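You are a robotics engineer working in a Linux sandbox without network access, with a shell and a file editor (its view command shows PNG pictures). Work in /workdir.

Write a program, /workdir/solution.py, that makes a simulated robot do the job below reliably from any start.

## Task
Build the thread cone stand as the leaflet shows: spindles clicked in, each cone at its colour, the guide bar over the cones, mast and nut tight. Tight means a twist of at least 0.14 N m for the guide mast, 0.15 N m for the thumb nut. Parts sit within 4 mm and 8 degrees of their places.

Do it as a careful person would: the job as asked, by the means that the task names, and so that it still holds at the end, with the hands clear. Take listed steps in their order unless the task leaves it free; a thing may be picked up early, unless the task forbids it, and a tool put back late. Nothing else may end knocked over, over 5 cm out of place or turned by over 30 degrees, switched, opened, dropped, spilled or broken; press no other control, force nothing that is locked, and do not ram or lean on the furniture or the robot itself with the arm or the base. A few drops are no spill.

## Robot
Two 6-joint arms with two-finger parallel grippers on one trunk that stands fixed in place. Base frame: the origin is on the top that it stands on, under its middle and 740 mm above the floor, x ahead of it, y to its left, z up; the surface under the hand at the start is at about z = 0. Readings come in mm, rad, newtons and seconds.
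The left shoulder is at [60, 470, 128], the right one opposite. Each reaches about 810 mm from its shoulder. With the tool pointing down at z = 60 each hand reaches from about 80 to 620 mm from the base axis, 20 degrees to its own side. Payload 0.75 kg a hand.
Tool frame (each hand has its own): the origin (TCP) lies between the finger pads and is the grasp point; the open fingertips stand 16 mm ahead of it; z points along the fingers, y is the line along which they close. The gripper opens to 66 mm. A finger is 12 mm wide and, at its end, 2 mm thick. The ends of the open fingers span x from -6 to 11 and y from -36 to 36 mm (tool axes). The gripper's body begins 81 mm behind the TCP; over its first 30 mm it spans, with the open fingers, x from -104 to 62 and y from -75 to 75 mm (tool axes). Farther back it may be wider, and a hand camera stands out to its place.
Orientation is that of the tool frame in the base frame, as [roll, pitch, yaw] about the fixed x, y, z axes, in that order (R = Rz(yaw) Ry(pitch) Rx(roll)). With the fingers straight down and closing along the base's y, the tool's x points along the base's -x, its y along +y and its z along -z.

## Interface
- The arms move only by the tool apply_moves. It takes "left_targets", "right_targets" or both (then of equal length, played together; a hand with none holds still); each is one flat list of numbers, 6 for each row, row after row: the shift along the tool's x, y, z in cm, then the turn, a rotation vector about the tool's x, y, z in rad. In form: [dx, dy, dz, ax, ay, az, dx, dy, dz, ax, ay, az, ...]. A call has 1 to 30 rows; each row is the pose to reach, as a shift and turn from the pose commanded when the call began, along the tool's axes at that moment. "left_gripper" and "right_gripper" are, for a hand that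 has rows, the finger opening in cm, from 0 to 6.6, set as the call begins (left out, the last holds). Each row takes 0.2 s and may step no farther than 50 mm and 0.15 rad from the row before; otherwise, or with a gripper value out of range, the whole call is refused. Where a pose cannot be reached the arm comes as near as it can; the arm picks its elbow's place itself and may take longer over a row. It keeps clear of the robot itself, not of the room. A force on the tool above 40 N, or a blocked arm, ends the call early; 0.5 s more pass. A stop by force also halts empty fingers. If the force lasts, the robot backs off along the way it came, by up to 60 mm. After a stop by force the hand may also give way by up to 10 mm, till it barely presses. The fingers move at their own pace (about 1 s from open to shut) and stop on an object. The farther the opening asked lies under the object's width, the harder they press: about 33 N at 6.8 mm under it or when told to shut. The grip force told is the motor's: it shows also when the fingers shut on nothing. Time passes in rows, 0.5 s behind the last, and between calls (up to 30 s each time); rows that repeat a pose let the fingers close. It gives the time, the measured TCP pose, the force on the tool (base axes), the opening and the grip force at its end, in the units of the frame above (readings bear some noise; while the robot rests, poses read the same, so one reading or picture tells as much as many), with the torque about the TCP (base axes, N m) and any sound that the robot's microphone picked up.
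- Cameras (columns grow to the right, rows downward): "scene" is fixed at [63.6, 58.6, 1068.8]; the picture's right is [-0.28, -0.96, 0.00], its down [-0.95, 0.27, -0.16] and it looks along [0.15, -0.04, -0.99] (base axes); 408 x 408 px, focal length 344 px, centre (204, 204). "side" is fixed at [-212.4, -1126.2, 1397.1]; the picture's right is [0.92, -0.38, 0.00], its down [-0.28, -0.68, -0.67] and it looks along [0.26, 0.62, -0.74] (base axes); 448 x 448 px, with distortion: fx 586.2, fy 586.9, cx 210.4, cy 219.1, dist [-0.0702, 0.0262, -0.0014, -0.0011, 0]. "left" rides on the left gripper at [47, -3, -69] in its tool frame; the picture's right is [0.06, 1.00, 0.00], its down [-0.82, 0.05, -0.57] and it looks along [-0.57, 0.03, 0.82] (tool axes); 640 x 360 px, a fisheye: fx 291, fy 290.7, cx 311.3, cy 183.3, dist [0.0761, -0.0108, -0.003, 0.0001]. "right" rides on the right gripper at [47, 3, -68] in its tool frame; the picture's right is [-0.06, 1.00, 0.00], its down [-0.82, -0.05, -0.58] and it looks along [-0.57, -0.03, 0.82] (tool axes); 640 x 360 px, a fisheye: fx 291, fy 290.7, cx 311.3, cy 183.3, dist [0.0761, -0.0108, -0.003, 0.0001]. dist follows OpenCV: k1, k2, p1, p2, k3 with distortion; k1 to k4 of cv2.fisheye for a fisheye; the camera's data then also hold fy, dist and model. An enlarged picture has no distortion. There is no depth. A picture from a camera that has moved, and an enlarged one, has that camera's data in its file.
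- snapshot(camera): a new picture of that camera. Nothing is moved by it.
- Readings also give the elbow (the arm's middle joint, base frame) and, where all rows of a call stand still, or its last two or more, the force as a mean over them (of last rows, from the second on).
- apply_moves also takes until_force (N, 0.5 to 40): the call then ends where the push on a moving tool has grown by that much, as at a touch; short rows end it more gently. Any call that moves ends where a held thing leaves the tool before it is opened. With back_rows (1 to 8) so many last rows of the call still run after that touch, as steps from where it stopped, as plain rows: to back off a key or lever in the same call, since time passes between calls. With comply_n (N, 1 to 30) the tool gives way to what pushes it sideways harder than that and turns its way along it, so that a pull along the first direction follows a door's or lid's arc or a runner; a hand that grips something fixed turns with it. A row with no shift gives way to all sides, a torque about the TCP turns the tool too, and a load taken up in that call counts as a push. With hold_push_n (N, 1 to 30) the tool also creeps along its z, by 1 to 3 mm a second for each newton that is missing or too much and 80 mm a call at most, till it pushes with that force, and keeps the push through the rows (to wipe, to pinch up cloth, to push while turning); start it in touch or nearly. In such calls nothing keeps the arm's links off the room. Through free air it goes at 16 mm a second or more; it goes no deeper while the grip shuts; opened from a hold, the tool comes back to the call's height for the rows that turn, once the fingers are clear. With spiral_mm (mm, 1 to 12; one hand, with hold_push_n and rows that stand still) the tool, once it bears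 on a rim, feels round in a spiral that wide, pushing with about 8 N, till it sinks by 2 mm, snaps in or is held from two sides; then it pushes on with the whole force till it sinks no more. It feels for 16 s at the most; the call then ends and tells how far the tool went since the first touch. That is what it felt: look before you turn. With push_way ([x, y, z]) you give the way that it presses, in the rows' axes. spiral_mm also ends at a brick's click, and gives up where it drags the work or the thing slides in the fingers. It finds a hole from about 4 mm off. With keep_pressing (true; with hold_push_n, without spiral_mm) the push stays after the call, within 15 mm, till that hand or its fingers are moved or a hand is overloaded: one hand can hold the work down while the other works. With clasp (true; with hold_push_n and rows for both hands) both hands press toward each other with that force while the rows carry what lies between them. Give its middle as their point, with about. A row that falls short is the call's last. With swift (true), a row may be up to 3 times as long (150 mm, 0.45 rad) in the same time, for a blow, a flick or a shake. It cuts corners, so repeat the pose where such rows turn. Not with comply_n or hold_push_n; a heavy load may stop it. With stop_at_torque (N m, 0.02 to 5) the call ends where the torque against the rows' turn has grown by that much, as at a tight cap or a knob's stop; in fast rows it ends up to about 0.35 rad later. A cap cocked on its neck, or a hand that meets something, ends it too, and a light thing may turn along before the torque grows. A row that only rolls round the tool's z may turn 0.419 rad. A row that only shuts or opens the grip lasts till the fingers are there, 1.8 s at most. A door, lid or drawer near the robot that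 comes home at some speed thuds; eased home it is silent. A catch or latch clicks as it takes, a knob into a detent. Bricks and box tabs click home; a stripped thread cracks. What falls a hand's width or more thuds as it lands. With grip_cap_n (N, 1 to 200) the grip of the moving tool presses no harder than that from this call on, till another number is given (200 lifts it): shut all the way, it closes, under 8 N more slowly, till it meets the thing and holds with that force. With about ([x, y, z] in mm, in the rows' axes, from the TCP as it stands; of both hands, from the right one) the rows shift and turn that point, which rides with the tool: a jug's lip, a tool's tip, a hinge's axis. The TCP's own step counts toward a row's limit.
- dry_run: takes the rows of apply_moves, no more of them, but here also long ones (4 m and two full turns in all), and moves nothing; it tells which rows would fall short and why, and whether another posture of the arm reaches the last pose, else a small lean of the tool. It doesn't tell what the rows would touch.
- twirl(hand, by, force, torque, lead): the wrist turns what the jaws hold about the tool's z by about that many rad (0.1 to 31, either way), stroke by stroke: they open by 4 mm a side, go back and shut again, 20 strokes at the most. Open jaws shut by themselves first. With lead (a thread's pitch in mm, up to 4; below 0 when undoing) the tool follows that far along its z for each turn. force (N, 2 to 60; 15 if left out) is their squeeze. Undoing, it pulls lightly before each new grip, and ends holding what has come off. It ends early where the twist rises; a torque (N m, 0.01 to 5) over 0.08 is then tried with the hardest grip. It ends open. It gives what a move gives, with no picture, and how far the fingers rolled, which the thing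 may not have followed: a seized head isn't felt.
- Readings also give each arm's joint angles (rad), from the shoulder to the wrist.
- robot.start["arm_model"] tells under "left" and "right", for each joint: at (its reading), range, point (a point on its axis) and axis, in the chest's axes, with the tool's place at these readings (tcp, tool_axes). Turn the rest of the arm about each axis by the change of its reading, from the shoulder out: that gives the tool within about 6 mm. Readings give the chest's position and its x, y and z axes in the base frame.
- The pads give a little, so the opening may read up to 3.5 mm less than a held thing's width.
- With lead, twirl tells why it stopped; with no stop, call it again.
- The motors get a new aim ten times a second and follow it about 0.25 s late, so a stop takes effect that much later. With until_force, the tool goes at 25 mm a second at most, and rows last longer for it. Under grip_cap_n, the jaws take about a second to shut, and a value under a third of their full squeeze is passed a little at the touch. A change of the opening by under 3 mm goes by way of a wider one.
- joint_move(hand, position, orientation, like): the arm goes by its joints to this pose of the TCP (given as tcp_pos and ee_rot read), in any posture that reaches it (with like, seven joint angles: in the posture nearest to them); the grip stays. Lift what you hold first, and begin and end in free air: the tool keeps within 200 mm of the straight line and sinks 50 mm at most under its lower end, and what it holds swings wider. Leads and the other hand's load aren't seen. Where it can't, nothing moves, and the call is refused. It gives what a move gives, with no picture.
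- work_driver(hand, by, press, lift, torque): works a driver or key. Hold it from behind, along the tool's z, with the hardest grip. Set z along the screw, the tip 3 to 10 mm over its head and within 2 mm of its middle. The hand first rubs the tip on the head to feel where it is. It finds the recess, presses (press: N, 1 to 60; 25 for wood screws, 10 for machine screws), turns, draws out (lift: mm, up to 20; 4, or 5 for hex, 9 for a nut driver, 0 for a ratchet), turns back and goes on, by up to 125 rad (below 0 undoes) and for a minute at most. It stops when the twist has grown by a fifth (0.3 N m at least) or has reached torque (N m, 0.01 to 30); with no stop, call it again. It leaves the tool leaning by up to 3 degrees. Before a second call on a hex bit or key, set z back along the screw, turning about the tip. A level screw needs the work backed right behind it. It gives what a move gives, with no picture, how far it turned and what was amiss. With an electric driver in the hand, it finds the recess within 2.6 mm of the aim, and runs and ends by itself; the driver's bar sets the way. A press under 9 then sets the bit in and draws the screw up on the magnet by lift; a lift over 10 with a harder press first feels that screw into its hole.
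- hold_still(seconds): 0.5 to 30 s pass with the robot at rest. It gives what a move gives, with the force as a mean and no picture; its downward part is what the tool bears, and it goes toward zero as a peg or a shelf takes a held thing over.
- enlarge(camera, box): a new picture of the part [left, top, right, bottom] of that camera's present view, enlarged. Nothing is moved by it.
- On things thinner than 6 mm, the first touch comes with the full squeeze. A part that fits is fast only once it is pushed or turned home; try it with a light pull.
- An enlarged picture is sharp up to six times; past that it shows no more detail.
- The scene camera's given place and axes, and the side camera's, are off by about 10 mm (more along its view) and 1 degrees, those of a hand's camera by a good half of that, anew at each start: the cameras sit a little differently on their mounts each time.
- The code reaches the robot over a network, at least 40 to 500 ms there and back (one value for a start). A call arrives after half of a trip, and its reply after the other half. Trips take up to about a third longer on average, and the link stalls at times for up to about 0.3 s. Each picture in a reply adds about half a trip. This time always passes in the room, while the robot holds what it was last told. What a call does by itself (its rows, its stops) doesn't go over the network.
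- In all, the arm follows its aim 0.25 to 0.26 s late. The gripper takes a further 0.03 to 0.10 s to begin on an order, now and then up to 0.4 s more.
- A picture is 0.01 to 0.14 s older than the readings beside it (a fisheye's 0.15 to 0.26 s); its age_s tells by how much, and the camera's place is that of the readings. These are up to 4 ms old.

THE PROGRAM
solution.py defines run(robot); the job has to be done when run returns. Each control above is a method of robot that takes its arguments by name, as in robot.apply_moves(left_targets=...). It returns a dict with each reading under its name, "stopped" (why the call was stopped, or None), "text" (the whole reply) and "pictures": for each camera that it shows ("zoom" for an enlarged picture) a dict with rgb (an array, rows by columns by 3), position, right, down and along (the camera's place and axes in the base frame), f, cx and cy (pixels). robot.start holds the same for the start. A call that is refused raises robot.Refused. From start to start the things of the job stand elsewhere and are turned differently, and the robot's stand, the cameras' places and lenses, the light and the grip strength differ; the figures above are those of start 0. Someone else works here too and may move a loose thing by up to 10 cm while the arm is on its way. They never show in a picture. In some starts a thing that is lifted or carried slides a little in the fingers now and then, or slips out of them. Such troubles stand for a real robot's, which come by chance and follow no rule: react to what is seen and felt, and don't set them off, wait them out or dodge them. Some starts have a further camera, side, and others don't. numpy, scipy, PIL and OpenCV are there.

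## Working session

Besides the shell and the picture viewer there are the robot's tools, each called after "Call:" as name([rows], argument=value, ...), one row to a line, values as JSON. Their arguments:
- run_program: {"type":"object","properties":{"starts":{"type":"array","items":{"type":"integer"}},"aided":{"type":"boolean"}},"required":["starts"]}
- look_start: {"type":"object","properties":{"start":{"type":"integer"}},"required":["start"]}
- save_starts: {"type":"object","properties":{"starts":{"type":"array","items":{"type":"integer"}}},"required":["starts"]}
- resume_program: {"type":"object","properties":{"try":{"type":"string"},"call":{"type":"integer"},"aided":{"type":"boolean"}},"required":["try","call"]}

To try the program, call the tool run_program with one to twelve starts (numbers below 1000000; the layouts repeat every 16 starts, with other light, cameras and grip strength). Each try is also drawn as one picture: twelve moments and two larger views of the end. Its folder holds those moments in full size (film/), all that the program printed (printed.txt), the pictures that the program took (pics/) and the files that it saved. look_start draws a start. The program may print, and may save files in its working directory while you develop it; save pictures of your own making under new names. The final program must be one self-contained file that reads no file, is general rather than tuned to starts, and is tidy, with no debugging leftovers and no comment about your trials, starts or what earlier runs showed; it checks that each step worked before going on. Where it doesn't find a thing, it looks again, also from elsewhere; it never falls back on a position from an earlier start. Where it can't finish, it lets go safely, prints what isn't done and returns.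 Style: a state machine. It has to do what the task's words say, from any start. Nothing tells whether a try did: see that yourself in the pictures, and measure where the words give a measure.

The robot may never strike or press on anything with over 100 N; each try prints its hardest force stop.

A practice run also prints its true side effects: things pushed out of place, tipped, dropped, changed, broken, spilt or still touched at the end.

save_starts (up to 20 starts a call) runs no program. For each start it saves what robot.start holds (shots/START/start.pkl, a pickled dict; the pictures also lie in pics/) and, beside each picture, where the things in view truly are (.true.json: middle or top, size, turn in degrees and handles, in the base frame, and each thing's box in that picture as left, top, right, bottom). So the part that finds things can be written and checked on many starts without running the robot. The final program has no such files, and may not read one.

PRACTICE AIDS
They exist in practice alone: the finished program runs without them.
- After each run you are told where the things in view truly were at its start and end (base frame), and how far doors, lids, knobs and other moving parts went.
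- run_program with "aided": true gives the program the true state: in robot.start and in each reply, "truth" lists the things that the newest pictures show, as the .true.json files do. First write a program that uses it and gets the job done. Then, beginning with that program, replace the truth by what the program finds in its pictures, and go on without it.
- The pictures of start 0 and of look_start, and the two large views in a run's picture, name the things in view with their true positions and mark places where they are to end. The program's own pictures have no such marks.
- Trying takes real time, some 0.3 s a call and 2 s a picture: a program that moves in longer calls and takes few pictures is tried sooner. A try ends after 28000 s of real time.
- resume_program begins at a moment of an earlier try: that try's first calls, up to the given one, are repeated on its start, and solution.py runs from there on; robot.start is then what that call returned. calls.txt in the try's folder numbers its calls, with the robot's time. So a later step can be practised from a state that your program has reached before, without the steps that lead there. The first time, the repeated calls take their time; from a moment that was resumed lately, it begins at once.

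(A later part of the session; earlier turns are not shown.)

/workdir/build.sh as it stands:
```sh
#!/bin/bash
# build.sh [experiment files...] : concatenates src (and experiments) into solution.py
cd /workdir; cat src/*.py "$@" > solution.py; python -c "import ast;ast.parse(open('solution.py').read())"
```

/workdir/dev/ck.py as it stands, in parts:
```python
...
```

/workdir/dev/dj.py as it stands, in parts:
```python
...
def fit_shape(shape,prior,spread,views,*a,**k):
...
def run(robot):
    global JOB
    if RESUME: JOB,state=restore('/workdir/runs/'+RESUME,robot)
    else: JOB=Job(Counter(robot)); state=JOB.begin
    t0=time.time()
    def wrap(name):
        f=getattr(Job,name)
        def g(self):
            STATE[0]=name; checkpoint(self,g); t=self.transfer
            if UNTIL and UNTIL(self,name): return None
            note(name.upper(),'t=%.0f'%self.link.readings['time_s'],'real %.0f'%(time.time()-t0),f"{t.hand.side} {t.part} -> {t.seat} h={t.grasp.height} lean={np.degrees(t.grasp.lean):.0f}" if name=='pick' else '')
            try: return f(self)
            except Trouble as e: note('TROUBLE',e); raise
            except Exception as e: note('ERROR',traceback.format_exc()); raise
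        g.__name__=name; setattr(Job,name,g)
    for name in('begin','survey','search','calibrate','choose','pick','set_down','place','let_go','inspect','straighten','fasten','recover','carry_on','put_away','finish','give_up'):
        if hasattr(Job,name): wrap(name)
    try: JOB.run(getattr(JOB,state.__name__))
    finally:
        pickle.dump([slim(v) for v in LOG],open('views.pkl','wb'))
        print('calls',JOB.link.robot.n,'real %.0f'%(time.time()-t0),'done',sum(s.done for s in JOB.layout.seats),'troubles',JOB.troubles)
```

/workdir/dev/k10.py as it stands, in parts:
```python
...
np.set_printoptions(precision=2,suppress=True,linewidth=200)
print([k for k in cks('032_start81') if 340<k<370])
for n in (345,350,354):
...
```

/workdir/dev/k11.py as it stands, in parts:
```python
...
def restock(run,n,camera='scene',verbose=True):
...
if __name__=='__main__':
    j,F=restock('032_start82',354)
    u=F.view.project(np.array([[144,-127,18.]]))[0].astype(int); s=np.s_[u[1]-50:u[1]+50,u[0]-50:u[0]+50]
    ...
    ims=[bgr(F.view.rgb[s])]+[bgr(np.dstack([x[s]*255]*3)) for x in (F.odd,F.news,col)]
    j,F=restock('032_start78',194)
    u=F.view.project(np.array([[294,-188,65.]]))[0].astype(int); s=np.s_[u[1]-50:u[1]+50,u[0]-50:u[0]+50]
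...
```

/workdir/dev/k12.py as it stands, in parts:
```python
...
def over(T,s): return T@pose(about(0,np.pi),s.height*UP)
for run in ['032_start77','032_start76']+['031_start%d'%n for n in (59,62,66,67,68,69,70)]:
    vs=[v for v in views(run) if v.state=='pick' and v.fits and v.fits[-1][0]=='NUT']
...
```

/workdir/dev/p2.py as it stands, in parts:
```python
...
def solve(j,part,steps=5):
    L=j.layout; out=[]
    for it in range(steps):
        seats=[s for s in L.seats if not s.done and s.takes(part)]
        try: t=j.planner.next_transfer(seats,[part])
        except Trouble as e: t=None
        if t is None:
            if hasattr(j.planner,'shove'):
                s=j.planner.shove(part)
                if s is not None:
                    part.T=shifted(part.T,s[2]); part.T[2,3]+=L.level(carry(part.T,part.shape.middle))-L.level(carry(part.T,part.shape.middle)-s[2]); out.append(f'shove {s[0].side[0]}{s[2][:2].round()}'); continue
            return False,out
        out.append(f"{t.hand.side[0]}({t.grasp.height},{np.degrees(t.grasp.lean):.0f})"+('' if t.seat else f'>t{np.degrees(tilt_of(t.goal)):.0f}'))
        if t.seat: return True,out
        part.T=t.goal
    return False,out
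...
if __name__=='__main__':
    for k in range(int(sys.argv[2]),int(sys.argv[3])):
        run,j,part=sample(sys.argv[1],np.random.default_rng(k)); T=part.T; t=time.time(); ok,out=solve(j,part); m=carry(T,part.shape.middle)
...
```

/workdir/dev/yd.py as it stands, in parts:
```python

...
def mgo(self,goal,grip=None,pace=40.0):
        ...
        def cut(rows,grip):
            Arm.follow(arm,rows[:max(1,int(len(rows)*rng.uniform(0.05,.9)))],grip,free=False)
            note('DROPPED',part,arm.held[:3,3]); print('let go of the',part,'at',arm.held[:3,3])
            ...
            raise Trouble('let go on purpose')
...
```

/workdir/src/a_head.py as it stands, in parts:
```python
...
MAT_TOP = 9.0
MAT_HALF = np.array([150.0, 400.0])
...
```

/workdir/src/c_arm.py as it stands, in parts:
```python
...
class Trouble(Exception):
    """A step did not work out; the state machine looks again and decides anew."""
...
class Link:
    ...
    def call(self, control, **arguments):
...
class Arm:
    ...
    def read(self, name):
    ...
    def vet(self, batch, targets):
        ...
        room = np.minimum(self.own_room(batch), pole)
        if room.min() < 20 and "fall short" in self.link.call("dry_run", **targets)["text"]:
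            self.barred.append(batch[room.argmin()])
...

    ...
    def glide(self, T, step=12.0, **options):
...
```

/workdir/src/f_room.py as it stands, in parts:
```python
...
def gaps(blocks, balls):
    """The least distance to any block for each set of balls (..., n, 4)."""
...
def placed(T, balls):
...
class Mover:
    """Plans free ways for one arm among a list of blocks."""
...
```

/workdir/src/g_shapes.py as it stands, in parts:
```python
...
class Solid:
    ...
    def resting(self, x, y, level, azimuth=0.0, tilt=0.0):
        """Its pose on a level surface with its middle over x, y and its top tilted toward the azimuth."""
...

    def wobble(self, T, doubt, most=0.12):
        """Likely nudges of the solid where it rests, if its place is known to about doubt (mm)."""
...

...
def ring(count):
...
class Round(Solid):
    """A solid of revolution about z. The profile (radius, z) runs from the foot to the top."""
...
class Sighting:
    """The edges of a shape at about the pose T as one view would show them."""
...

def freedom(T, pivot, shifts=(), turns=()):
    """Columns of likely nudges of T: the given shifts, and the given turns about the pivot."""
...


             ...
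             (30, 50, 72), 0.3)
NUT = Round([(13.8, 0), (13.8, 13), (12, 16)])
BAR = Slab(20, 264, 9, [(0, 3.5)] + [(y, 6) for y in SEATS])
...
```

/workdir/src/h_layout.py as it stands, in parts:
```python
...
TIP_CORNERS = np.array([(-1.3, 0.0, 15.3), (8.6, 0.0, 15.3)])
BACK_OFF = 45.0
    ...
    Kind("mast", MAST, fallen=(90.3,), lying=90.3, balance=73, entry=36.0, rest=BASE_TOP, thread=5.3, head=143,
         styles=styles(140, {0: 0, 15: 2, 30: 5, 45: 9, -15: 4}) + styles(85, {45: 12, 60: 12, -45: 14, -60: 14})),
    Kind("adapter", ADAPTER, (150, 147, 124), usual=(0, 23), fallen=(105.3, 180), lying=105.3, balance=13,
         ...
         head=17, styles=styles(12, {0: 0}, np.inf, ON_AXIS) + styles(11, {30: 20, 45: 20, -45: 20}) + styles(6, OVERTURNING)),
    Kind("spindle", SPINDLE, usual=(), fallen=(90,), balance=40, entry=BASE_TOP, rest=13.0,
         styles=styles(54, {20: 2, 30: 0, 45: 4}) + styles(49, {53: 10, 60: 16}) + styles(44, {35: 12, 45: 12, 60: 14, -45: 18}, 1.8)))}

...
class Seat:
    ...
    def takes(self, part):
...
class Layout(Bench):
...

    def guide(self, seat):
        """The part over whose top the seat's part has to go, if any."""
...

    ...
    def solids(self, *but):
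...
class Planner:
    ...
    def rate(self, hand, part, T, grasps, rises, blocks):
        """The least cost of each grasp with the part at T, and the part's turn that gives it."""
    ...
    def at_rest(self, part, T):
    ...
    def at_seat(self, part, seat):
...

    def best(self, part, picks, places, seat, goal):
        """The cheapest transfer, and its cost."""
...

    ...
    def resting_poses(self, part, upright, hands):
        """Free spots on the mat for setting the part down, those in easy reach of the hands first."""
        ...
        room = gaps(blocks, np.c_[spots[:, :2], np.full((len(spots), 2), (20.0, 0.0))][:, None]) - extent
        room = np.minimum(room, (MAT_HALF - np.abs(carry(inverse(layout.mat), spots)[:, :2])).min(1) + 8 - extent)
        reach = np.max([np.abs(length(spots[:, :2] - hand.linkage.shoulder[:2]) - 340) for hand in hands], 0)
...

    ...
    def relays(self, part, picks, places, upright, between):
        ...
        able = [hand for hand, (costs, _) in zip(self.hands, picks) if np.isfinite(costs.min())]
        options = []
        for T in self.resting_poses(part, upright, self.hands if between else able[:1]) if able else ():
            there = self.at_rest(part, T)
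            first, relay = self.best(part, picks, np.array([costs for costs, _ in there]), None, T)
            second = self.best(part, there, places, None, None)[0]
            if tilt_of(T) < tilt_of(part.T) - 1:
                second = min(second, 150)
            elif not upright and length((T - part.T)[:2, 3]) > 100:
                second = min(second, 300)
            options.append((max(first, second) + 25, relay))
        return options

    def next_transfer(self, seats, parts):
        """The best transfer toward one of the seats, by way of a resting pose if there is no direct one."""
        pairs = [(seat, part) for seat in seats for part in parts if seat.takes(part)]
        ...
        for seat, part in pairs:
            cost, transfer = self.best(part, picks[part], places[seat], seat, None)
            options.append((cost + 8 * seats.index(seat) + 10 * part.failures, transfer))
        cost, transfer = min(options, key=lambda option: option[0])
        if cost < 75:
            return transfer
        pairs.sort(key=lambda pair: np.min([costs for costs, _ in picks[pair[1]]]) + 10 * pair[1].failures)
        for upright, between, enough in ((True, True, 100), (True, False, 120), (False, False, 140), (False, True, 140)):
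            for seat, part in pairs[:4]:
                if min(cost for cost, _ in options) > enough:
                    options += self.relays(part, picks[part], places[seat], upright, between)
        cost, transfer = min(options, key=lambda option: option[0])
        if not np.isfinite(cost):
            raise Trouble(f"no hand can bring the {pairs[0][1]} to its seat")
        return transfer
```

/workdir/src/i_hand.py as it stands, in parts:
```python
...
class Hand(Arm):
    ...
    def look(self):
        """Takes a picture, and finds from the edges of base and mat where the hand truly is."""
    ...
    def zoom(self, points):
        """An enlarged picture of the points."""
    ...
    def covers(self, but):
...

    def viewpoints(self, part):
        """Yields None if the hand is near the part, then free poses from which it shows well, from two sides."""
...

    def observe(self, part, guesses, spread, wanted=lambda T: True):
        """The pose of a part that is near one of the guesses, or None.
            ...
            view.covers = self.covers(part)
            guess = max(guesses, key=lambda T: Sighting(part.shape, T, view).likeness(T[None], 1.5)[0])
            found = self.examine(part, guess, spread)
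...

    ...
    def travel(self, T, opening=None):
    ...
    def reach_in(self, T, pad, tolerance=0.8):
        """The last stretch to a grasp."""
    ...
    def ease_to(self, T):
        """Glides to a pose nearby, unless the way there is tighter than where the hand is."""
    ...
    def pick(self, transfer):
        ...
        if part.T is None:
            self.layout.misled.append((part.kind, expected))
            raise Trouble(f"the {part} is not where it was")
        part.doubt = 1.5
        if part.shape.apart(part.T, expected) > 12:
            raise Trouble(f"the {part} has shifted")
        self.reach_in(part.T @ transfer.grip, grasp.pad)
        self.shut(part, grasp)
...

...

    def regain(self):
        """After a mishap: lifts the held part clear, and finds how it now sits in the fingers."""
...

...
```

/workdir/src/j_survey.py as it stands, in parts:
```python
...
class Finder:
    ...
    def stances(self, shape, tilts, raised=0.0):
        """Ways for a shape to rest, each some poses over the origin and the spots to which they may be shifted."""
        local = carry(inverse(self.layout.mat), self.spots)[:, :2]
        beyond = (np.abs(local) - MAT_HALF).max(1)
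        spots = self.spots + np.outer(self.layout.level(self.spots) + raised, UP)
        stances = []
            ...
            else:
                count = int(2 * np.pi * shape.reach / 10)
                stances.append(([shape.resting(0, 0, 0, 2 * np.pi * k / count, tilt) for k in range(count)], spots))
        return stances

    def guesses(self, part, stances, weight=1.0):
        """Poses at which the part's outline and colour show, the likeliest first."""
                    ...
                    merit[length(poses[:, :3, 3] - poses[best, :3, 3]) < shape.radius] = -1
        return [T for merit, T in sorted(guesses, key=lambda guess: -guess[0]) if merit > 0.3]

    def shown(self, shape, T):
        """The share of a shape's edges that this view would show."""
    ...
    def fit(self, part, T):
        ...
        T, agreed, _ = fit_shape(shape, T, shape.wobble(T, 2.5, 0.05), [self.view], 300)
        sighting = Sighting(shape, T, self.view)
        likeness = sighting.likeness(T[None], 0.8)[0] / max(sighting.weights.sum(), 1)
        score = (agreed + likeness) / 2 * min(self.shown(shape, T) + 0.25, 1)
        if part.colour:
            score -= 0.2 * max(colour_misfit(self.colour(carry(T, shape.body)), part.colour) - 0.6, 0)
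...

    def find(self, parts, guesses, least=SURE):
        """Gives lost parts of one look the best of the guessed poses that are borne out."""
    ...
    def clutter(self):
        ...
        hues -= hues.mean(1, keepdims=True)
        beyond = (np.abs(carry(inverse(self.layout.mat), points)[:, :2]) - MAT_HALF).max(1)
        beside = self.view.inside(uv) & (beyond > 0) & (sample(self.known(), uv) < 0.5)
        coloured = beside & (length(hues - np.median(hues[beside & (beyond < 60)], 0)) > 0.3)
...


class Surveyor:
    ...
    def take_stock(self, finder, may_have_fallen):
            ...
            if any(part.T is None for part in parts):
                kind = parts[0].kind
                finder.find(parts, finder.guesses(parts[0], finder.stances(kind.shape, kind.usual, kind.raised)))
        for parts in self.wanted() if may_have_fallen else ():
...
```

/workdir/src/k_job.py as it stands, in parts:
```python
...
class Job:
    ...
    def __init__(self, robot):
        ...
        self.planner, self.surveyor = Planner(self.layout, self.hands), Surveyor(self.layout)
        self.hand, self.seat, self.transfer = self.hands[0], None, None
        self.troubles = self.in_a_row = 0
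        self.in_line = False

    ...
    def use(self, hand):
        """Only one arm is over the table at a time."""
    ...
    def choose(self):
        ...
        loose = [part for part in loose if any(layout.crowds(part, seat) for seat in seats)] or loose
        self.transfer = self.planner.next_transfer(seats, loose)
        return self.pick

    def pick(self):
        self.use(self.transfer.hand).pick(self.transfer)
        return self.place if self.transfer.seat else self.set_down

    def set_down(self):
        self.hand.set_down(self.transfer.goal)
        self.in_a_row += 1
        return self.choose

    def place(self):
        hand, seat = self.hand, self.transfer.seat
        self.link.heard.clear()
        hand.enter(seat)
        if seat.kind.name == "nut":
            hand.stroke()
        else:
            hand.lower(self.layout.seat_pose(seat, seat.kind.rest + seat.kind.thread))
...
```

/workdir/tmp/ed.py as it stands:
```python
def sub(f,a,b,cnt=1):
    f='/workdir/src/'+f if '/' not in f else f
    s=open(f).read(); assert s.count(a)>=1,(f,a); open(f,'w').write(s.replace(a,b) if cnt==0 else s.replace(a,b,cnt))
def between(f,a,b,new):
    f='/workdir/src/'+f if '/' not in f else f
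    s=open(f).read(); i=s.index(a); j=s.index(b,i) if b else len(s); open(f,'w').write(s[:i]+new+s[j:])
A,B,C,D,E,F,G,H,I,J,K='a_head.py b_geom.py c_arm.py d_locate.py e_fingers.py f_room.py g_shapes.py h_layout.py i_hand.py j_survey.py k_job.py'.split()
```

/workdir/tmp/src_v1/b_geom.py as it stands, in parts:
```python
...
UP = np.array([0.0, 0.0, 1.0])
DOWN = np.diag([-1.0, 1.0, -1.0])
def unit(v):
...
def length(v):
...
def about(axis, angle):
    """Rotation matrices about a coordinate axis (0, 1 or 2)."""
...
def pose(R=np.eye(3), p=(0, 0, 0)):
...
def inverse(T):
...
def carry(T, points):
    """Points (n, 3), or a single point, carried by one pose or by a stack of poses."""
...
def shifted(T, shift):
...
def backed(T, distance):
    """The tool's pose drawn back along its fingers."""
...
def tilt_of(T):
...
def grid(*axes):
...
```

```bash
cd /workdir/tmp; cat > e6.py <<'EOF'
from ed import *
sub(C,'''"fall short" in self.link.call("dry_run", **targets)["text"]''','''"robot's body" in self.link.call("dry_run", **targets)["text"]''')
sub(G,'''    def wobble(self, T, doubt, most=0.12):''','''    def overturned(self, T):
        return T @ pose(about(0, np.pi), self.height * UP)

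    def wobble(self, T, doubt, most=0.12):''')
sub(G,'''def freedom(T, pivot''','''def likeness(shape, T, view, blur):
    """The share of a shape's edges that the view shows at the pose T."""
    sighting = Sighting(shape, T, view)
    return sighting.likeness(T[None], blur)[0] / max(sighting.weights.sum(), 1)


def freedom(T, pivot''')
sub(G,'''NUT = Round([(13.8, 0), (13.8, 13), (12, 16)])''','''NUT = Round([(13.8, 0), (13.8, 13), (12, 16)], [(2.9, 0), (4, 0)])''')
sub(J,'''        sighting = Sighting(shape, T, self.view)
        likeness = sighting.likeness(T[None], 0.8)[0] / max(sighting.weights.sum(), 1)
        score = (agreed + likeness) / 2 * min(self.shown(shape, T) + 0.25, 1)
''','''        score = (agreed + likeness(shape, T, self.view, 0.8)) / 2 * min(self.shown(shape, T) + 0.25, 1)
''')
sub(J,'''                count = int(2 * np.pi * shape.reach / 10)
                stances.append(([shape.resting(0, 0, 0, 2 * np.pi * k / count, tilt) for k in range(count)], spots))
''','''                azimuths = np.linspace(0, 2 * np.pi, int(2 * np.pi * shape.reach / 10), endpoint=False)
                stances.append(([shape.resting(0, 0, 0, azimuth, tilt) for azimuth in azimuths], spots))
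                for slope in np.array([-1, 1]) * MAT_TOP / shape.height if tilt and shape.height > 30 else ():
                    across = self.spots[np.abs(beyond) < shape.height / 2]
                    stances.append(([shape.resting(0, 0, 0, azimuth, tilt + slope) for azimuth in azimuths], across))
''')
sub(J,'''        """Ways for a shape to rest, each some poses over the origin and the spots to which they may be shifted."""''',
'''        """Ways for a shape to rest, also on the mat's edge: each some poses over the origin, and spots to shift them to."""''')
sub(J,'''        return [T for merit, T in sorted(guesses, key=lambda guess: -guess[0]) if merit > 0.3]
''','''        poses = np.array([T for merit, T in sorted(guesses, key=lambda guess: -guess[0]) if merit > 0.3]).reshape(-1, 4, 4)[:300]
        return poses[gaps([b for other, T in self.layout.solids() for b in other.blocks(T)], placed(poses, shape.balls())) > -6.5]
''')
sub(H,'''fallen=(90,), balance=40''','''fallen=(90, 0), balance=40''')
sub(H,'''{35: 12, 45: 12, 60: 14, -45: 18}, 1.8)''','''{35: 12, 45: 12, 60: 14, -45: 18, 90: 20}, 1.8)''')
sub(H,'''{45: 12, 60: 12, -45: 14, -60: 14})''','''{45: 12, 60: 12, -45: 14, -60: 14, 90: 20})''')
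sub(H,'''        """The best transfer toward one of the seats, by way of a resting pose if there is no direct one."""''',
'''        """The best transfer toward one of the seats, if need be by way of a resting pose; None if there is none."""''')
sub(H,'''        cost, transfer = min(options, key=lambda option: option[0])
        if not np.isfinite(cost):
            raise Trouble(f"no hand can bring the {pairs[0][1]} to its seat")
        return transfer
''','''        cost, transfer = min(options, key=lambda option: option[0])
        return transfer if np.isfinite(cost) else None

    def open_ways(self, part):
        """Free shifts of a part along the surface, first those after which it is easiest to take."""
        layout, middle = self.layout, carry(part.T, part.shape.middle)
        blocks, balls, options = layout.blocks(part)[2:], placed(part.T, part.shape.balls()), []
        for way in ring(12):
            for distance in (40, 80, 130):
                room = gaps(blocks, balls + np.outer(np.arange(0, distance + 1, 10), np.r_[way, 0])[:, None])
                step = layout.level(middle + distance * way) - layout.level(middle)
                if room.min() < min(room[0], 3) - 1 or step > 0 or layout.off_mat(middle + distance * way) > max(layout.off_mat(middle), 40):
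                    break
                cost = np.min([costs for costs, _ in self.at_rest(part, shifted(part.T, distance * way + step * UP))])
                options.append((min(cost + 0.1 * distance, 120 - room[-1]), way, distance))
        return [option[1:] for option in sorted(options, key=lambda option: option[0])]

    def shove(self, part):
        """The hand and the tool's first and last pose for pushing a part out into the open, and the part's shift."""
        layout, middle = self.layout, carry(part.T, part.shape.middle)
        balls, level = placed(part.T, part.shape.balls()), layout.level(middle)
        turns = np.arange(8) * np.pi / 4
        tools = pose(np.array([about(2, side) @ about(1, lean) @ about(2, yaw - side) @ DOWN
                               for lean, side, yaw in grid((0.2, 0.55, 0.9), turns, turns)]))
        corners = carry(tools, TIP_CORNERS)
        tools = shifted(tools, np.c_[middle[:2] - corners[..., :2].mean(1), level + min(0.7 * (middle[2] - level), 7) - corners[..., 2].min(1)])
        for way, distance in self.open_ways(part):
            in_line = np.abs((middle - balls[:, :3]) @ np.cross(UP, way)) < balls[:, 3] + 12
            behind = ((middle - balls[:, :3]) @ way + balls[:, 3])[in_line].max()
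            for gap in (6, 14):
                runs = np.stack([shifted(tools, shift * way) for shift in np.linspace(-gap, distance - 3, 5) - behind], 1)
                runs = np.concatenate([backed(runs[:, :1], BACK_OFF), runs], 1)
                costs = np.array([Mover(hand, layout.blocks(part), 0).rate(runs) + Mover(hand, layout.blocks(), 0).rate(runs[:, :2])
                                  for hand in self.hands])
                if np.isfinite(costs.min()):
                    h, k = np.unravel_index(costs.argmin(), costs.shape)
                    return self.hands[h], runs[k, [1, -1]], distance * way
        raise Trouble(f"no hand gets at the {part}")
''')
sub(H,'''    def guide(self, seat):''','''    def off_mat(self, points):
        """How far the points lie beyond the mat's edge; less than 0 on the mat."""
        return (np.abs(carry(inverse(self.mat), points)[..., :2]) - MAT_HALF).max(-1)

    def guide(self, seat):''')
sub(H,'''        room = np.minimum(room, (MAT_HALF - np.abs(carry(inverse(layout.mat), spots)[:, :2])).min(1) + 8 - extent)''',
'''        room = np.minimum(room, 8 - extent - layout.off_mat(spots))''')
sub(J,'''        local = carry(inverse(self.layout.mat), self.spots)[:, :2]
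        beyond = (np.abs(local) - MAT_HALF).max(1)
''','''        local, beyond = carry(inverse(self.layout.mat), self.spots)[:, :2], self.layout.off_mat(self.spots)
''')
sub(J,'''        beyond = (np.abs(carry(inverse(self.layout.mat), points)[:, :2]) - MAT_HALF).max(1)
''','''        beyond = self.layout.off_mat(points)
''')
sub(I,'''            guess = max(guesses, key=lambda T: Sighting(part.shape, T, view).likeness(T[None], 1.5)[0])''',
'''            guess = max(guesses, key=lambda T: Sighting(part.shape, T, view).likeness(T[None], 1.5)[0])''')
sub(I,'''    def viewpoints(self, part):''','''    def way_up(self, part):
        """The part's pose or, if that suits a close picture better, the same overturned."""
        view, other = self.zoom(carry(part.T, part.shape.hull)), part.shape.overturned(part.T)
        view.covers = self.covers(part)
        other = fit_shape(part.shape, other, part.shape.wobble(other, 2.0), [view])[0]
        return max((part.T, other), key=lambda T: likeness(part.shape, T, view, 0.4))

    def viewpoints(self, part):''')
sub(I,'''            self.layout.misled.append((part.kind, expected))
            raise Trouble(f"the {part} is not where it was")
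        part.doubt = 1.5
''','''            self.layout.misled.append((part.kind, expected))
            raise Trouble(f"the {part} is not where it was")
        if part.failures and 180 in part.kind.fallen:
            part.T = self.way_up(part)
        part.doubt = 1.5
''')
sub(I,'''    def regain(self):''','''    def shove(self, first, last):
        """Pushes something along with the shut fingers, from one pose of the tool to another."""
        self.travel(backed(first, BACK_OFF), 0)
        self.look()
        self.reach_in(first, TIP_CORNERS.mean(0), 1.5)
        self.glide(last, 5, free=False)
        self.glide(shifted(last, 5 * unit((first - last)[:3, 3])), 5, free=False)
        self.ease_to(backed(self.tool, BACK_OFF))

    def regain(self):''')
sub(K,'''        self.transfer = self.planner.next_transfer(seats, loose)
        return self.pick
''','''        self.transfer = self.planner.next_transfer(seats, loose)
        self.awkward = min(loose, key=lambda part: part.failures)
        return self.pick if self.transfer else self.free_up

    def free_up(self):
        """Looks closely at a part that no hand can take, and pushes it out into the open."""
        part, expected = self.awkward, self.awkward.T
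        part.failures += 1
        hand = self.use(min(self.hands, key=lambda hand: length(hand.linkage.shoulder - expected[:3, 3])))
        part.T = hand.observe(part, [expected], part.shape.wobble(expected, 3.0))
        if part.T is None:
            self.layout.misled.append((part.kind, expected))
            raise Trouble(f"the {part} is not where it was")
        hand, run_, shift = self.planner.shove(part)
        self.use(hand).shove(*run_)
        part.T, part.doubt = shifted(part.T, shift), 5.0
        self.in_a_row += 1
        return self.survey
''')
sub(K,'''        self.hand, self.seat, self.transfer = self.hands[0], None, None
''','''        self.hand = self.hands[0]
        self.seat = self.transfer = self.awkward = None
''')
EOF
python e6.py && cd ../dev && sed -i "s/'search','calibrate','choose',/'search','calibrate','choose','free_up',/" dj.py && python - <<'EOF'
s=open('p2.py').read()
s=s.replace("                s=j.planner.shove(part)\n","                try: s=j.planner.shove(part)\n                except Trouble: s=None\n").replace("steps=5","steps=7")
s=s.replace("for k in range(int(sys.argv[2]),int(sys.argv[3])):","for k in (range(int(sys.argv[2]),int(sys.argv[3])) if len(sys.argv)>3 else map(int,sys.argv[2].split(','))):")
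open('p2.py','w').write(s)
EOF
export OMP_NUM_THREADS=1; A=$(grep BAD ../tmp/fallen.txt | awk 'NR%2==0{printf "%s,",$1}' | sed 's/,$//'); B=$(grep BAD ../tmp/fallen.txt | awk 'NR%2==1{printf "%s,",$1}' | sed 's/,$//'); (timeout 560 python p2.py fallen $A > ../tmp/f1.txt 2>&1 &); timeout 560 python p2.py fallen $B > ../tmp/f2.txt 2>&1; sleep 10; cat ../tmp/f1.txt ../tmp/f2.txt | sort -k4,4 -s | cut -d' ' -f1,2,4- | sed 's/\.0//g' | cut -c1-150
```

```text
102 OK 70 adapter [343, -116, 23] rel [78, -27] t105 az87 28s shove r[  -0. -130.] shove r[ 40. -69.] r(16,90)>t105 r(23,60)
3 OK 61 adapter [238, -69, 39] rel [-40, 31] t105 az156 31s shove r[ 0. 40.] l(16,90)>t105 l(23,60)
4 OK 60 bar [335, -105, 14] rel [65, -10] t0 az179 7s shove l[  -0. -130.] shove r[ -0. -40.] r(11.5,0)
9 OK 69 bar [352, -196, 30] rel [34, -155] t0 az-42 1s shove r[ 20. -35.] r(12.5,12)
28 BAD bar [352, 18, 30] rel [46, 104] t0 az-154 8s shove l[40. 69.] shove l[20. 35.] shove l[-35.  20.] shove l[-40.   0.] shove l[ 0. 40.] shove l[ 
41 OK 73 bar [349, -193, 30] rel [43, -108] t0 az-16 2s shove r[ 69. -40.] r(12.5,-12)
46 OK 71 bar [449, -3, 14] rel [183, 83] t0 az-173 2s shove r[  0. 130.] shove l[-20. -35.] l(12.5,-25)
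66 OK 65 bar [347, -106, 14] rel [81, -50] t0 az-7 1s shove l[  -0. -130.] r(12.5,-12)
100 OK 60 bar [222, -98, 30] rel [-48, -3] t0 az-1 2s shove r[ -65. -113.] r(11.5,0)
117 OK 62 bar [406, -0, 14] rel [84, 45] t0 az-175 1s shove r[  0. 130.] l(12.5,-25)
120 OK 68 bar [400, 106, 14] rel [78, 50] t0 az-174 1s shove l[  0. 130.] l(12.5,-12)
125 OK 70 bar [315, -71, 30] rel [50, 18] t0 az-6 3s shove r[  0. 130.] l(12.5,-25)
133 OK 71 bar [301, 52, 30] rel [34, 137] t0 az-153 2s shove l[ 0. 40.] l(12.5,25)
13 OK 63 bar [417, -42, 14] rel [83, 5] t0 az180 1s shove l[  -0. -130.] r(12.5,-25)
17 OK 60 bar [310, -116, 30] rel [39, -21] t0 az1 4s shove r[  -0. -130.] r(12.5,-25)
31 BAD bar [226, -68, 30] rel [-41, 18] t0 az176 36s shove r[-80.   0.] shove r[ -0. -40.] shove r[ 0. 40.] shove r[ -0. -40.] shove r[ 0. 40.] shove 
51 OK 69 bar [396, -45, 14] rel [78, -3] t0 az173 2s shove l[ -0. -80.] shove r[  -0. -130.] r(12.5,-12)
64 OK 71 bar [358, -60, 14] rel [91, 26] t0 az-178 1s shove r[  0. 130.] l(12.5,-25)
74 OK 66 bar [317, -68, 30] rel [47, -26] t0 az-176 2s shove r[  65. -113.] r(12.5,-12)
93 BAD bar [195, -47, 14] rel [-71, 9] t0 az-3 149s shove r[ 0. 40.] shove l[ -0. -40.] shove r[ 0. 40.] shove l[ -0. -40.] shove r[ 0. 40.] shove l[ 
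98 OK 68 bar [398, 98, 14] rel [76, 43] t0 az-5 1s shove l[  0. 130.] l(12.5,-12)
101 BAD bar [416, 94, 14] rel [94, 39] t0 az-5 0s
110 OK 72 bar [388, -57, 14] rel [70, -17] t0 az-177 6s shove r[  0. 130.] shove r[ 0. 80.] l(12.5,-25)
118 OK 69 bar [359, -163, 30] rel [40, -121] t0 az173 4s shove r[ -0. -80.] r(12.5,-12)
134 OK 60 bar [346, -141, 14] rel [75, -45] t0 az4 1s shove r[  -0. -130.] r(11.5,0)
137 OK 70 bar [304, -92, 30] rel [39, -3] t0 az0 12s shove r[ 35. -20.] shove r[  -0. -130.] shove r[ -0. -40.] r(11.5,0)
2 OK 61 cone [216, -402, 29] rel [-63, -303] t96 az-123 20s shove r[40. 69.] r(32,90)>t96 r(40,60)
14 BAD mast [217, 121, 21] rel [-53, 162] t90 az-129 1s shove l[20. 35.]
57 OK 59 mast [326, 85, 21] rel [51, 165] t90 az125 2s shove r[ 0. 40.] l(85,-60)
76 OK 71 mast [365, 83, 21] rel [98, 168] t90 az-17 4s shove l[-35.  20.] l(85,60)
33 OK 63 nut [400, -165, 17] rel [65, -118] t180 az-174 17s shove r[ -0. -40.] r(6,135)>t90 r(6,90)>t90 r(11,-45)>t0 r(12,0)
49 OK 59 nut [354, -148, 23] rel [79, -67] t90 az-101 4s shove r[  -0. -130.] r(11,-45)>t0 r(12,0)
68 BAD nut [369, -228, 17] rel [104, -139] t180 az-9 41s r(6,135)>t90 r(6,90)>t90 r(6,90)>t90 r(6,90)>t90 r(6,90)>t90 r(6,90)>t90 r(6,90)>t90
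73 OK 61 nut [351, -66, 17] rel [73, 33] t180 az79 12s shove r[  0. 130.] l(6,135)>t90 l(11,-45)>t0 r(12,0)
81 BAD nut [306, 8, 33] rel [31, 88] t180 az160 27s
129 OK 71 nut [301, -184, 33] rel [34, -98] t0 az0 6s shove r[ 40. -69.] r(12,0)
35 OK 62 nut [188, -14, 8] rel [-135, 31] t180 az35 11s shove l[-20. -35.] l(6,135)>t90 l(11,-45)>t0 r(12,0)
48 OK 62 nut [401, -113, 17] rel [78, -69] t180 az-142 10s shove r[ -0. -80.] r(6,135)>t90 r(11,-45)>t0 r(12,0)
67 OK 60 nut [453, -134, 17] rel [182, -39] t180 az-53 10s shove r[ -0. -80.] r(6,135)>t90 r(11,-45)>t0 r(12,0)
78 OK 60 nut [313, -146, 33] rel [42, -51] t180 az-118 15s shove r[ -0. -40.] r(6,135)>t90 r(11,-45)>t0 r(12,0)
90 BAD nut [375, -40, 17] rel [69, 46] t180 az-121 40s shove r[20. 35.] shove r[ 0. 40.] l(6,135)>t90 l(6,-90)>t90 l(6,-90)>t90 l(6,-90)>t90 l(6,-90)>
143 OK 63 nut [507, -154, 23] rel [172, -108] t90 az-105 3s shove r[-20. -35.] r(11,-45)>t0 r(12,0)
63 OK 70 spindle [246, 115, 12] rel [-19, 204] t90 az62 5s shove l[40.  0.] l(44,45)
87 OK 72 spindle [175, 107, 3] rel [-143, 147] t90 az108 4s shove l[ -0. -80.] l(44,60)
92 OK 70 spindle [306, 284, 12] rel [41, 373] t90 az15 4s l(44,90)>t90 r(44,60)
95 OK 70 spindle [319, 87, 12] rel [54, 176] t90 az150 8s shove l[-35.  20.] l(44,90)>t90 r(44,60)
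135 OK 70 spindle [293, -105, 28] rel [28, -16] t90 az66 5s shove r[ 0. 40.] l(44,45)
138 OK 73 spindle [213, 105, 12] rel [-94, 191] t90 az-66 5s shove l[-20.  35.] r(44,60)
148 OK 62 spindle [338, 49, 28] rel [16, 94] t90 az-128 8s shove l[20. 35.] r(44,60)
0 OK 61 spindle [353, 237, 12] rel [75, 337] t90 az-31 6s l(44,90)>t90 l(44,60)
7 OK 65 spindle [81, 58, 3] rel [-185, 113] t90 az-75 5s shove l[ 35. -20.] r(44,60)
45 OK 63 spindle [333, 16, 28] rel [-2, 63] t90 az-118 9s shove l[-35.  20.] l(44,90)>t90 l(44,60)
62 OK 70 spindle [244, -11, 28] rel [-21, 79] t90 az-27 5s l(44,90)>t90 r(44,60)
69 OK 59 spindle [307, -44, 28] rel [33, 36] t90 az-66 9s shove l[ 0. 40.] l(44,90)>t90 r(44,60)
86 OK 65 spindle [187, 99, 12] rel [-79, 154] t90 az-74 4s l(44,90)>t90 l(44,-45)
121 OK 67 spindle [330, 16, 28] rel [18, 63] t90 az-74 8s shove l[20. 35.] l(44,90)>t90 l(44,60)
128 BAD spindle [258, 75, 12] rel [-48, 161] t90 az-149 11s shove l[-69. -40.]
131 OK 70 spindle [272, -136, 28] rel [7, -47] t90 az47 9s shove r[ -0. -40.] r(44,90)>t90 r(44,45)
```

```bash
cd /workdir/tmp; cat > e7.py <<'EOF'
from ed import *
sub(H,'''        options = []
        for T in self.resting_poses(part, upright, self.hands if between else able[:1]) if able else ():''','''        options, can_stand = [], np.array([0 if abs(grasp.lean) < 1.1 else np.inf for grasp in part.kind.grasps])
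        for T in self.resting_poses(part, upright, self.hands if between else able[:1]) if able else ():''')
sub(H,'''            second = self.best(part, there, places, None, None)[0]
            if tilt_of(T) < tilt_of(part.T) - 1:
                second = min(second, 150)
            elif not upright and length((T - part.T)[:2, 3]) > 100:
                second = min(second, 300)
''','''            second, standing_up = (self.best(part, there, onward)[0] for onward in (places, can_stand))
            if tilt_of(T) < tilt_of(part.T) - 1:
                second = min(second, 130 + min(standing_up, 70))
            elif not upright:
                second = min(second, 200 + standing_up, 300 if length((T - part.T)[:2, 3]) > 100 else np.inf)
''')
sub(H,'''    def best(self, part, picks, places, seat, goal):''','''    def best(self, part, picks, places, seat=None, goal=None):''')
sub(H,'''self.best(part, picks[part], places[seat], seat, None)''','''self.best(part, picks[part], places[seat], seat)''')
sub(H,'''        blocks, balls, options = layout.blocks(part)[2:], placed(part.T, part.shape.balls()), []
''','''        blocks, balls, options = layout.blocks(part)[2:], placed(part.T, part.shape.balls()), []
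        places = self.at_seat(part, next(seat for seat in layout.seats if seat.takes(part) and not seat.part))
''')
sub(H,'''                cost = np.min([costs for costs, _ in self.at_rest(part, shifted(part.T, distance * way + step * UP))])
                options.append((min(cost + 0.1 * distance, 120 - room[-1]), way, distance))
''','''                picks = self.at_rest(part, shifted(part.T, distance * way + step * UP))
                cost = min(self.best(part, picks, places)[0], self.best(part, picks, 50)[0], 200 - room[-1])
                options.append((cost + 0.1 * distance, way, distance))
''')
EOF
python e7.py; cd ../dev; sed -i 's/^                try: s=j.planner.shove(part)/                part.failures+=1\n                try: s=j.planner.shove(part)/' p2.py; export OMP_NUM_THREADS=1; (timeout 400 python p2.py fallen 28,31,14,68,128,4,110 > ../tmp/f1.txt 2>&1 &); timeout 400 python p2.py fallen 93,90,33,18,22,26 > ../tmp/f2.txt 2>&1; python - <<'EOF'
from k11 import *
restock('032_start82',354); restock('032_start78',194)
for run in ('032_start74','032_start75','032_start76','032_start77','032_start80','032_start81','032_start82','032_start83'):
    L=open(f'/workdir/runs/{run}/notes.txt').read().split('\n')
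    for i,l in enumerate(L):
        if 'DROPPED' in l:
            s=next(x for x in L[i:] if 'stock' in x); n=int(s[1:s.index(']')]); print('   was',s[:90]); restock(run,n,verbose=False)
EOF
cat ../tmp/f1.txt ../tmp/f2.txt | cut -d' ' -f1,2,4- | sed 's/\.0//g' | cut -c1-170
```

```text
032_start82 354 4.4s [('adapter', ([153.0, -121.0, 18.0], 85))]
     0.61 adapter [136.0, -117.0, 16.0] 85
     0.36 adapter [134.0, -117.0, 18.0] 105
     0.32 adapter [160.0, -122.0, 9.0] 2
     0.32 adapter [137.0, -116.0, 19.0] 106
032_start78 194 3.0s [('spindle', ([288.0, -182.0, 65.0], 0))]
     0.61 spindle [288.0, -182.0, 25.0] 0
     0.41 spindle [251.0, 273.0, 14.0] 1
     0.38 spindle [339.0, -189.0, 12.0] 91
     0.37 spindle [317.0, -57.0, 25.0] 3
   was [75]   stock 2s lost | mast:[389.7 92.3  9.2],0
032_start74 75 3.4s [('mast', ([390.0, 92.0, 93.0], 0))]
   was [517]   stock 2s lost | black cone:[ 286.1 -298.1  31.6],95
032_start74 517 2.3s [('black cone', ([288.0, -339.0, 28.0], 95))]
   was [331]   stock 1s lost | adapter:[ 244.7 -233.  25.9],2
032_start75 331 2.5s [('adapter', ([245.0, -233.0, 43.0], 2))]
   was [534]   stock 4s lost | cream cone:[ 258.7 -357.  37. ],95
032_start75 534 6.2s [('cream cone', ([218.0, -359.0, 31.0], 94))]
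   was [333]   stock 1s lost | adapter:[158. -98.6  9.9],0
032_start76 333 3.0s [('adapter', ([158.0, -99.0, 27.0], 1))]
   was [668]   stock 1s lost | nut:[ 430.1 -251.3  8.7],2
032_start76 668 1.3s [('nut', ([430.0, -251.0, 17.0], 2))]
   was [612]   stock 1s lost | nut:[ 41.8 -100.  -0.6],1
032_start77 612 1.1s [('nut', ([42.0, -100.0, 7.0], 2))]
   was [525]   stock 7s lost | bar:[236.8 -46.2 16.6],0
032_start80 525 7.1s [('bar', ([237.0, -46.0, 21.0], 0))]
   was [87]   stock 3s lost | mast:[365.3 311.4 10.3],0
032_start81 87 3.4s [('mast', ([365.0, 311.0, 94.0], 0))]
   was [367]   stock 3s lost | adapter:[98.9 95. 18.2],105
032_start81 367 3.8s [('adapter', ([83.0, 95.0, 14.0], 105))]
   was [245]   stock 1s lost | spindle:[218.1 315.7 11.6],2
032_start82 245 1.8s [('spindle', ([217.0, 315.0, 52.0], 2))]
   was [354]   stock 2s lost adapter |
032_start82 354 3.9s [('adapter', ([153.0, -121.0, 18.0], 85))]
   was [69]   stock 2s lost | mast:[433.8 154.1  9.3],0
032_start83 69 3.1s [('mast', ([434.0, 154.0, 93.0], 0))]
   was [455]   stock 2s lost | red cone:[ 13.1 -340.6  23.1],95
032_start83 455 2.3s [('red cone', ([54.0, -344.0, 19.0], 95))]
28 OK 73 bar [352, 18, 30] rel [46, 104] t0 az-154 9s shove l[40. 69.] shove l[ -0. -80.] r(12.5,-25)
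31 BAD bar [226, -68, 30] rel [-41, 18] t0 az176 39s shove r[-80.   0.] shove r[ -0. -40.] shove r[ 0. 40.] shove r[ -0. -40.] shove r[ 0. 40.] shove r[ -0. -40.] shove r
14 BAD mast [217, 121, 21] rel [-53, 162] t90 az-129 2s shove l[20. 35.]
68 OK 70 nut [369, -228, 17] rel [104, -139] t180 az-9 8s r(6,135)>t90 r(11,-45)>t0 r(12,0)
128 BAD spindle [258, 75, 12] rel [-48, 161] t90 az-149 13s shove l[-69. -40.]
4 OK 60 bar [335, -105, 14] rel [65, -10] t0 az179 6s shove l[ -0. -40.] shove r[  -0. -130.] r(12.5,-12)
110 OK 72 bar [388, -57, 14] rel [70, -17] t0 az-177 13s shove l[ -0. -40.] shove l[ -0. -40.] shove r[ -0. -80.] r(12.5,-12)
93 BAD bar [195, -47, 14] rel [-71, 9] t0 az-3 161s shove r[ 0. 40.] shove l[ -0. -40.] shove r[ 0. 40.] shove l[ -0. -40.] shove r[ 0. 40.] shove l[ -0. -40.] shove r[ 0
90 OK 73 nut [375, -40, 17] rel [69, 46] t180 az-121 22s shove r[20. 35.] shove r[ 0. 40.] l(6,135)>t90 l(11,-45)>t0 r(12,0)
33 OK 63 nut [400, -165, 17] rel [65, -118] t180 az-174 13s shove r[ -0. -40.] r(6,135)>t90 r(11,-45)>t0 r(12,0)
18 OK 63 nut [432, -194, 17] rel [97, -148] t180 az-11 9s r(6,135)>t90 r(11,-45)>t0 r(12,0)
22 OK 60 nut [451, -151, 23] rel [180, -56] t90 az165 9s r(6,90)>t90 r(11,-45)>t0 r(12,0)
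26 OK 63 nut [392, -268, 17] rel [57, -222] t180 az63 9s r(6,135)>t90 r(11,-45)>t0 r(12,0)
```

```bash
cd /workdir/tmp; cat > e8.py <<'EOF'
from ed import *
sub(H,'''self.best(part, picks, 50)[0], 200 - room[-1])''','''self.best(part, picks, 50)[0], 250 - room[-1] - 0.4 * distance)''')
sub(J,'''                kind = parts[0].kind
                finder.find(parts, finder.guesses(parts[0], finder.stances(kind.shape, kind.usual, kind.raised)))''','''                kind, raised = parts[0].kind, 0.0 if parts[0].failures else parts[0].kind.raised
                finder.find(parts, finder.guesses(parts[0], finder.stances(kind.shape, kind.usual, raised)))''')
EOF
python e8.py; cd ..; sed -i 's/rng.uniform(0.05,.9)/rng.uniform(0.25,1.)/' dev/yd.py; ./build.sh dev/dj.py dev/yd.py
```

```text
(no output)
```

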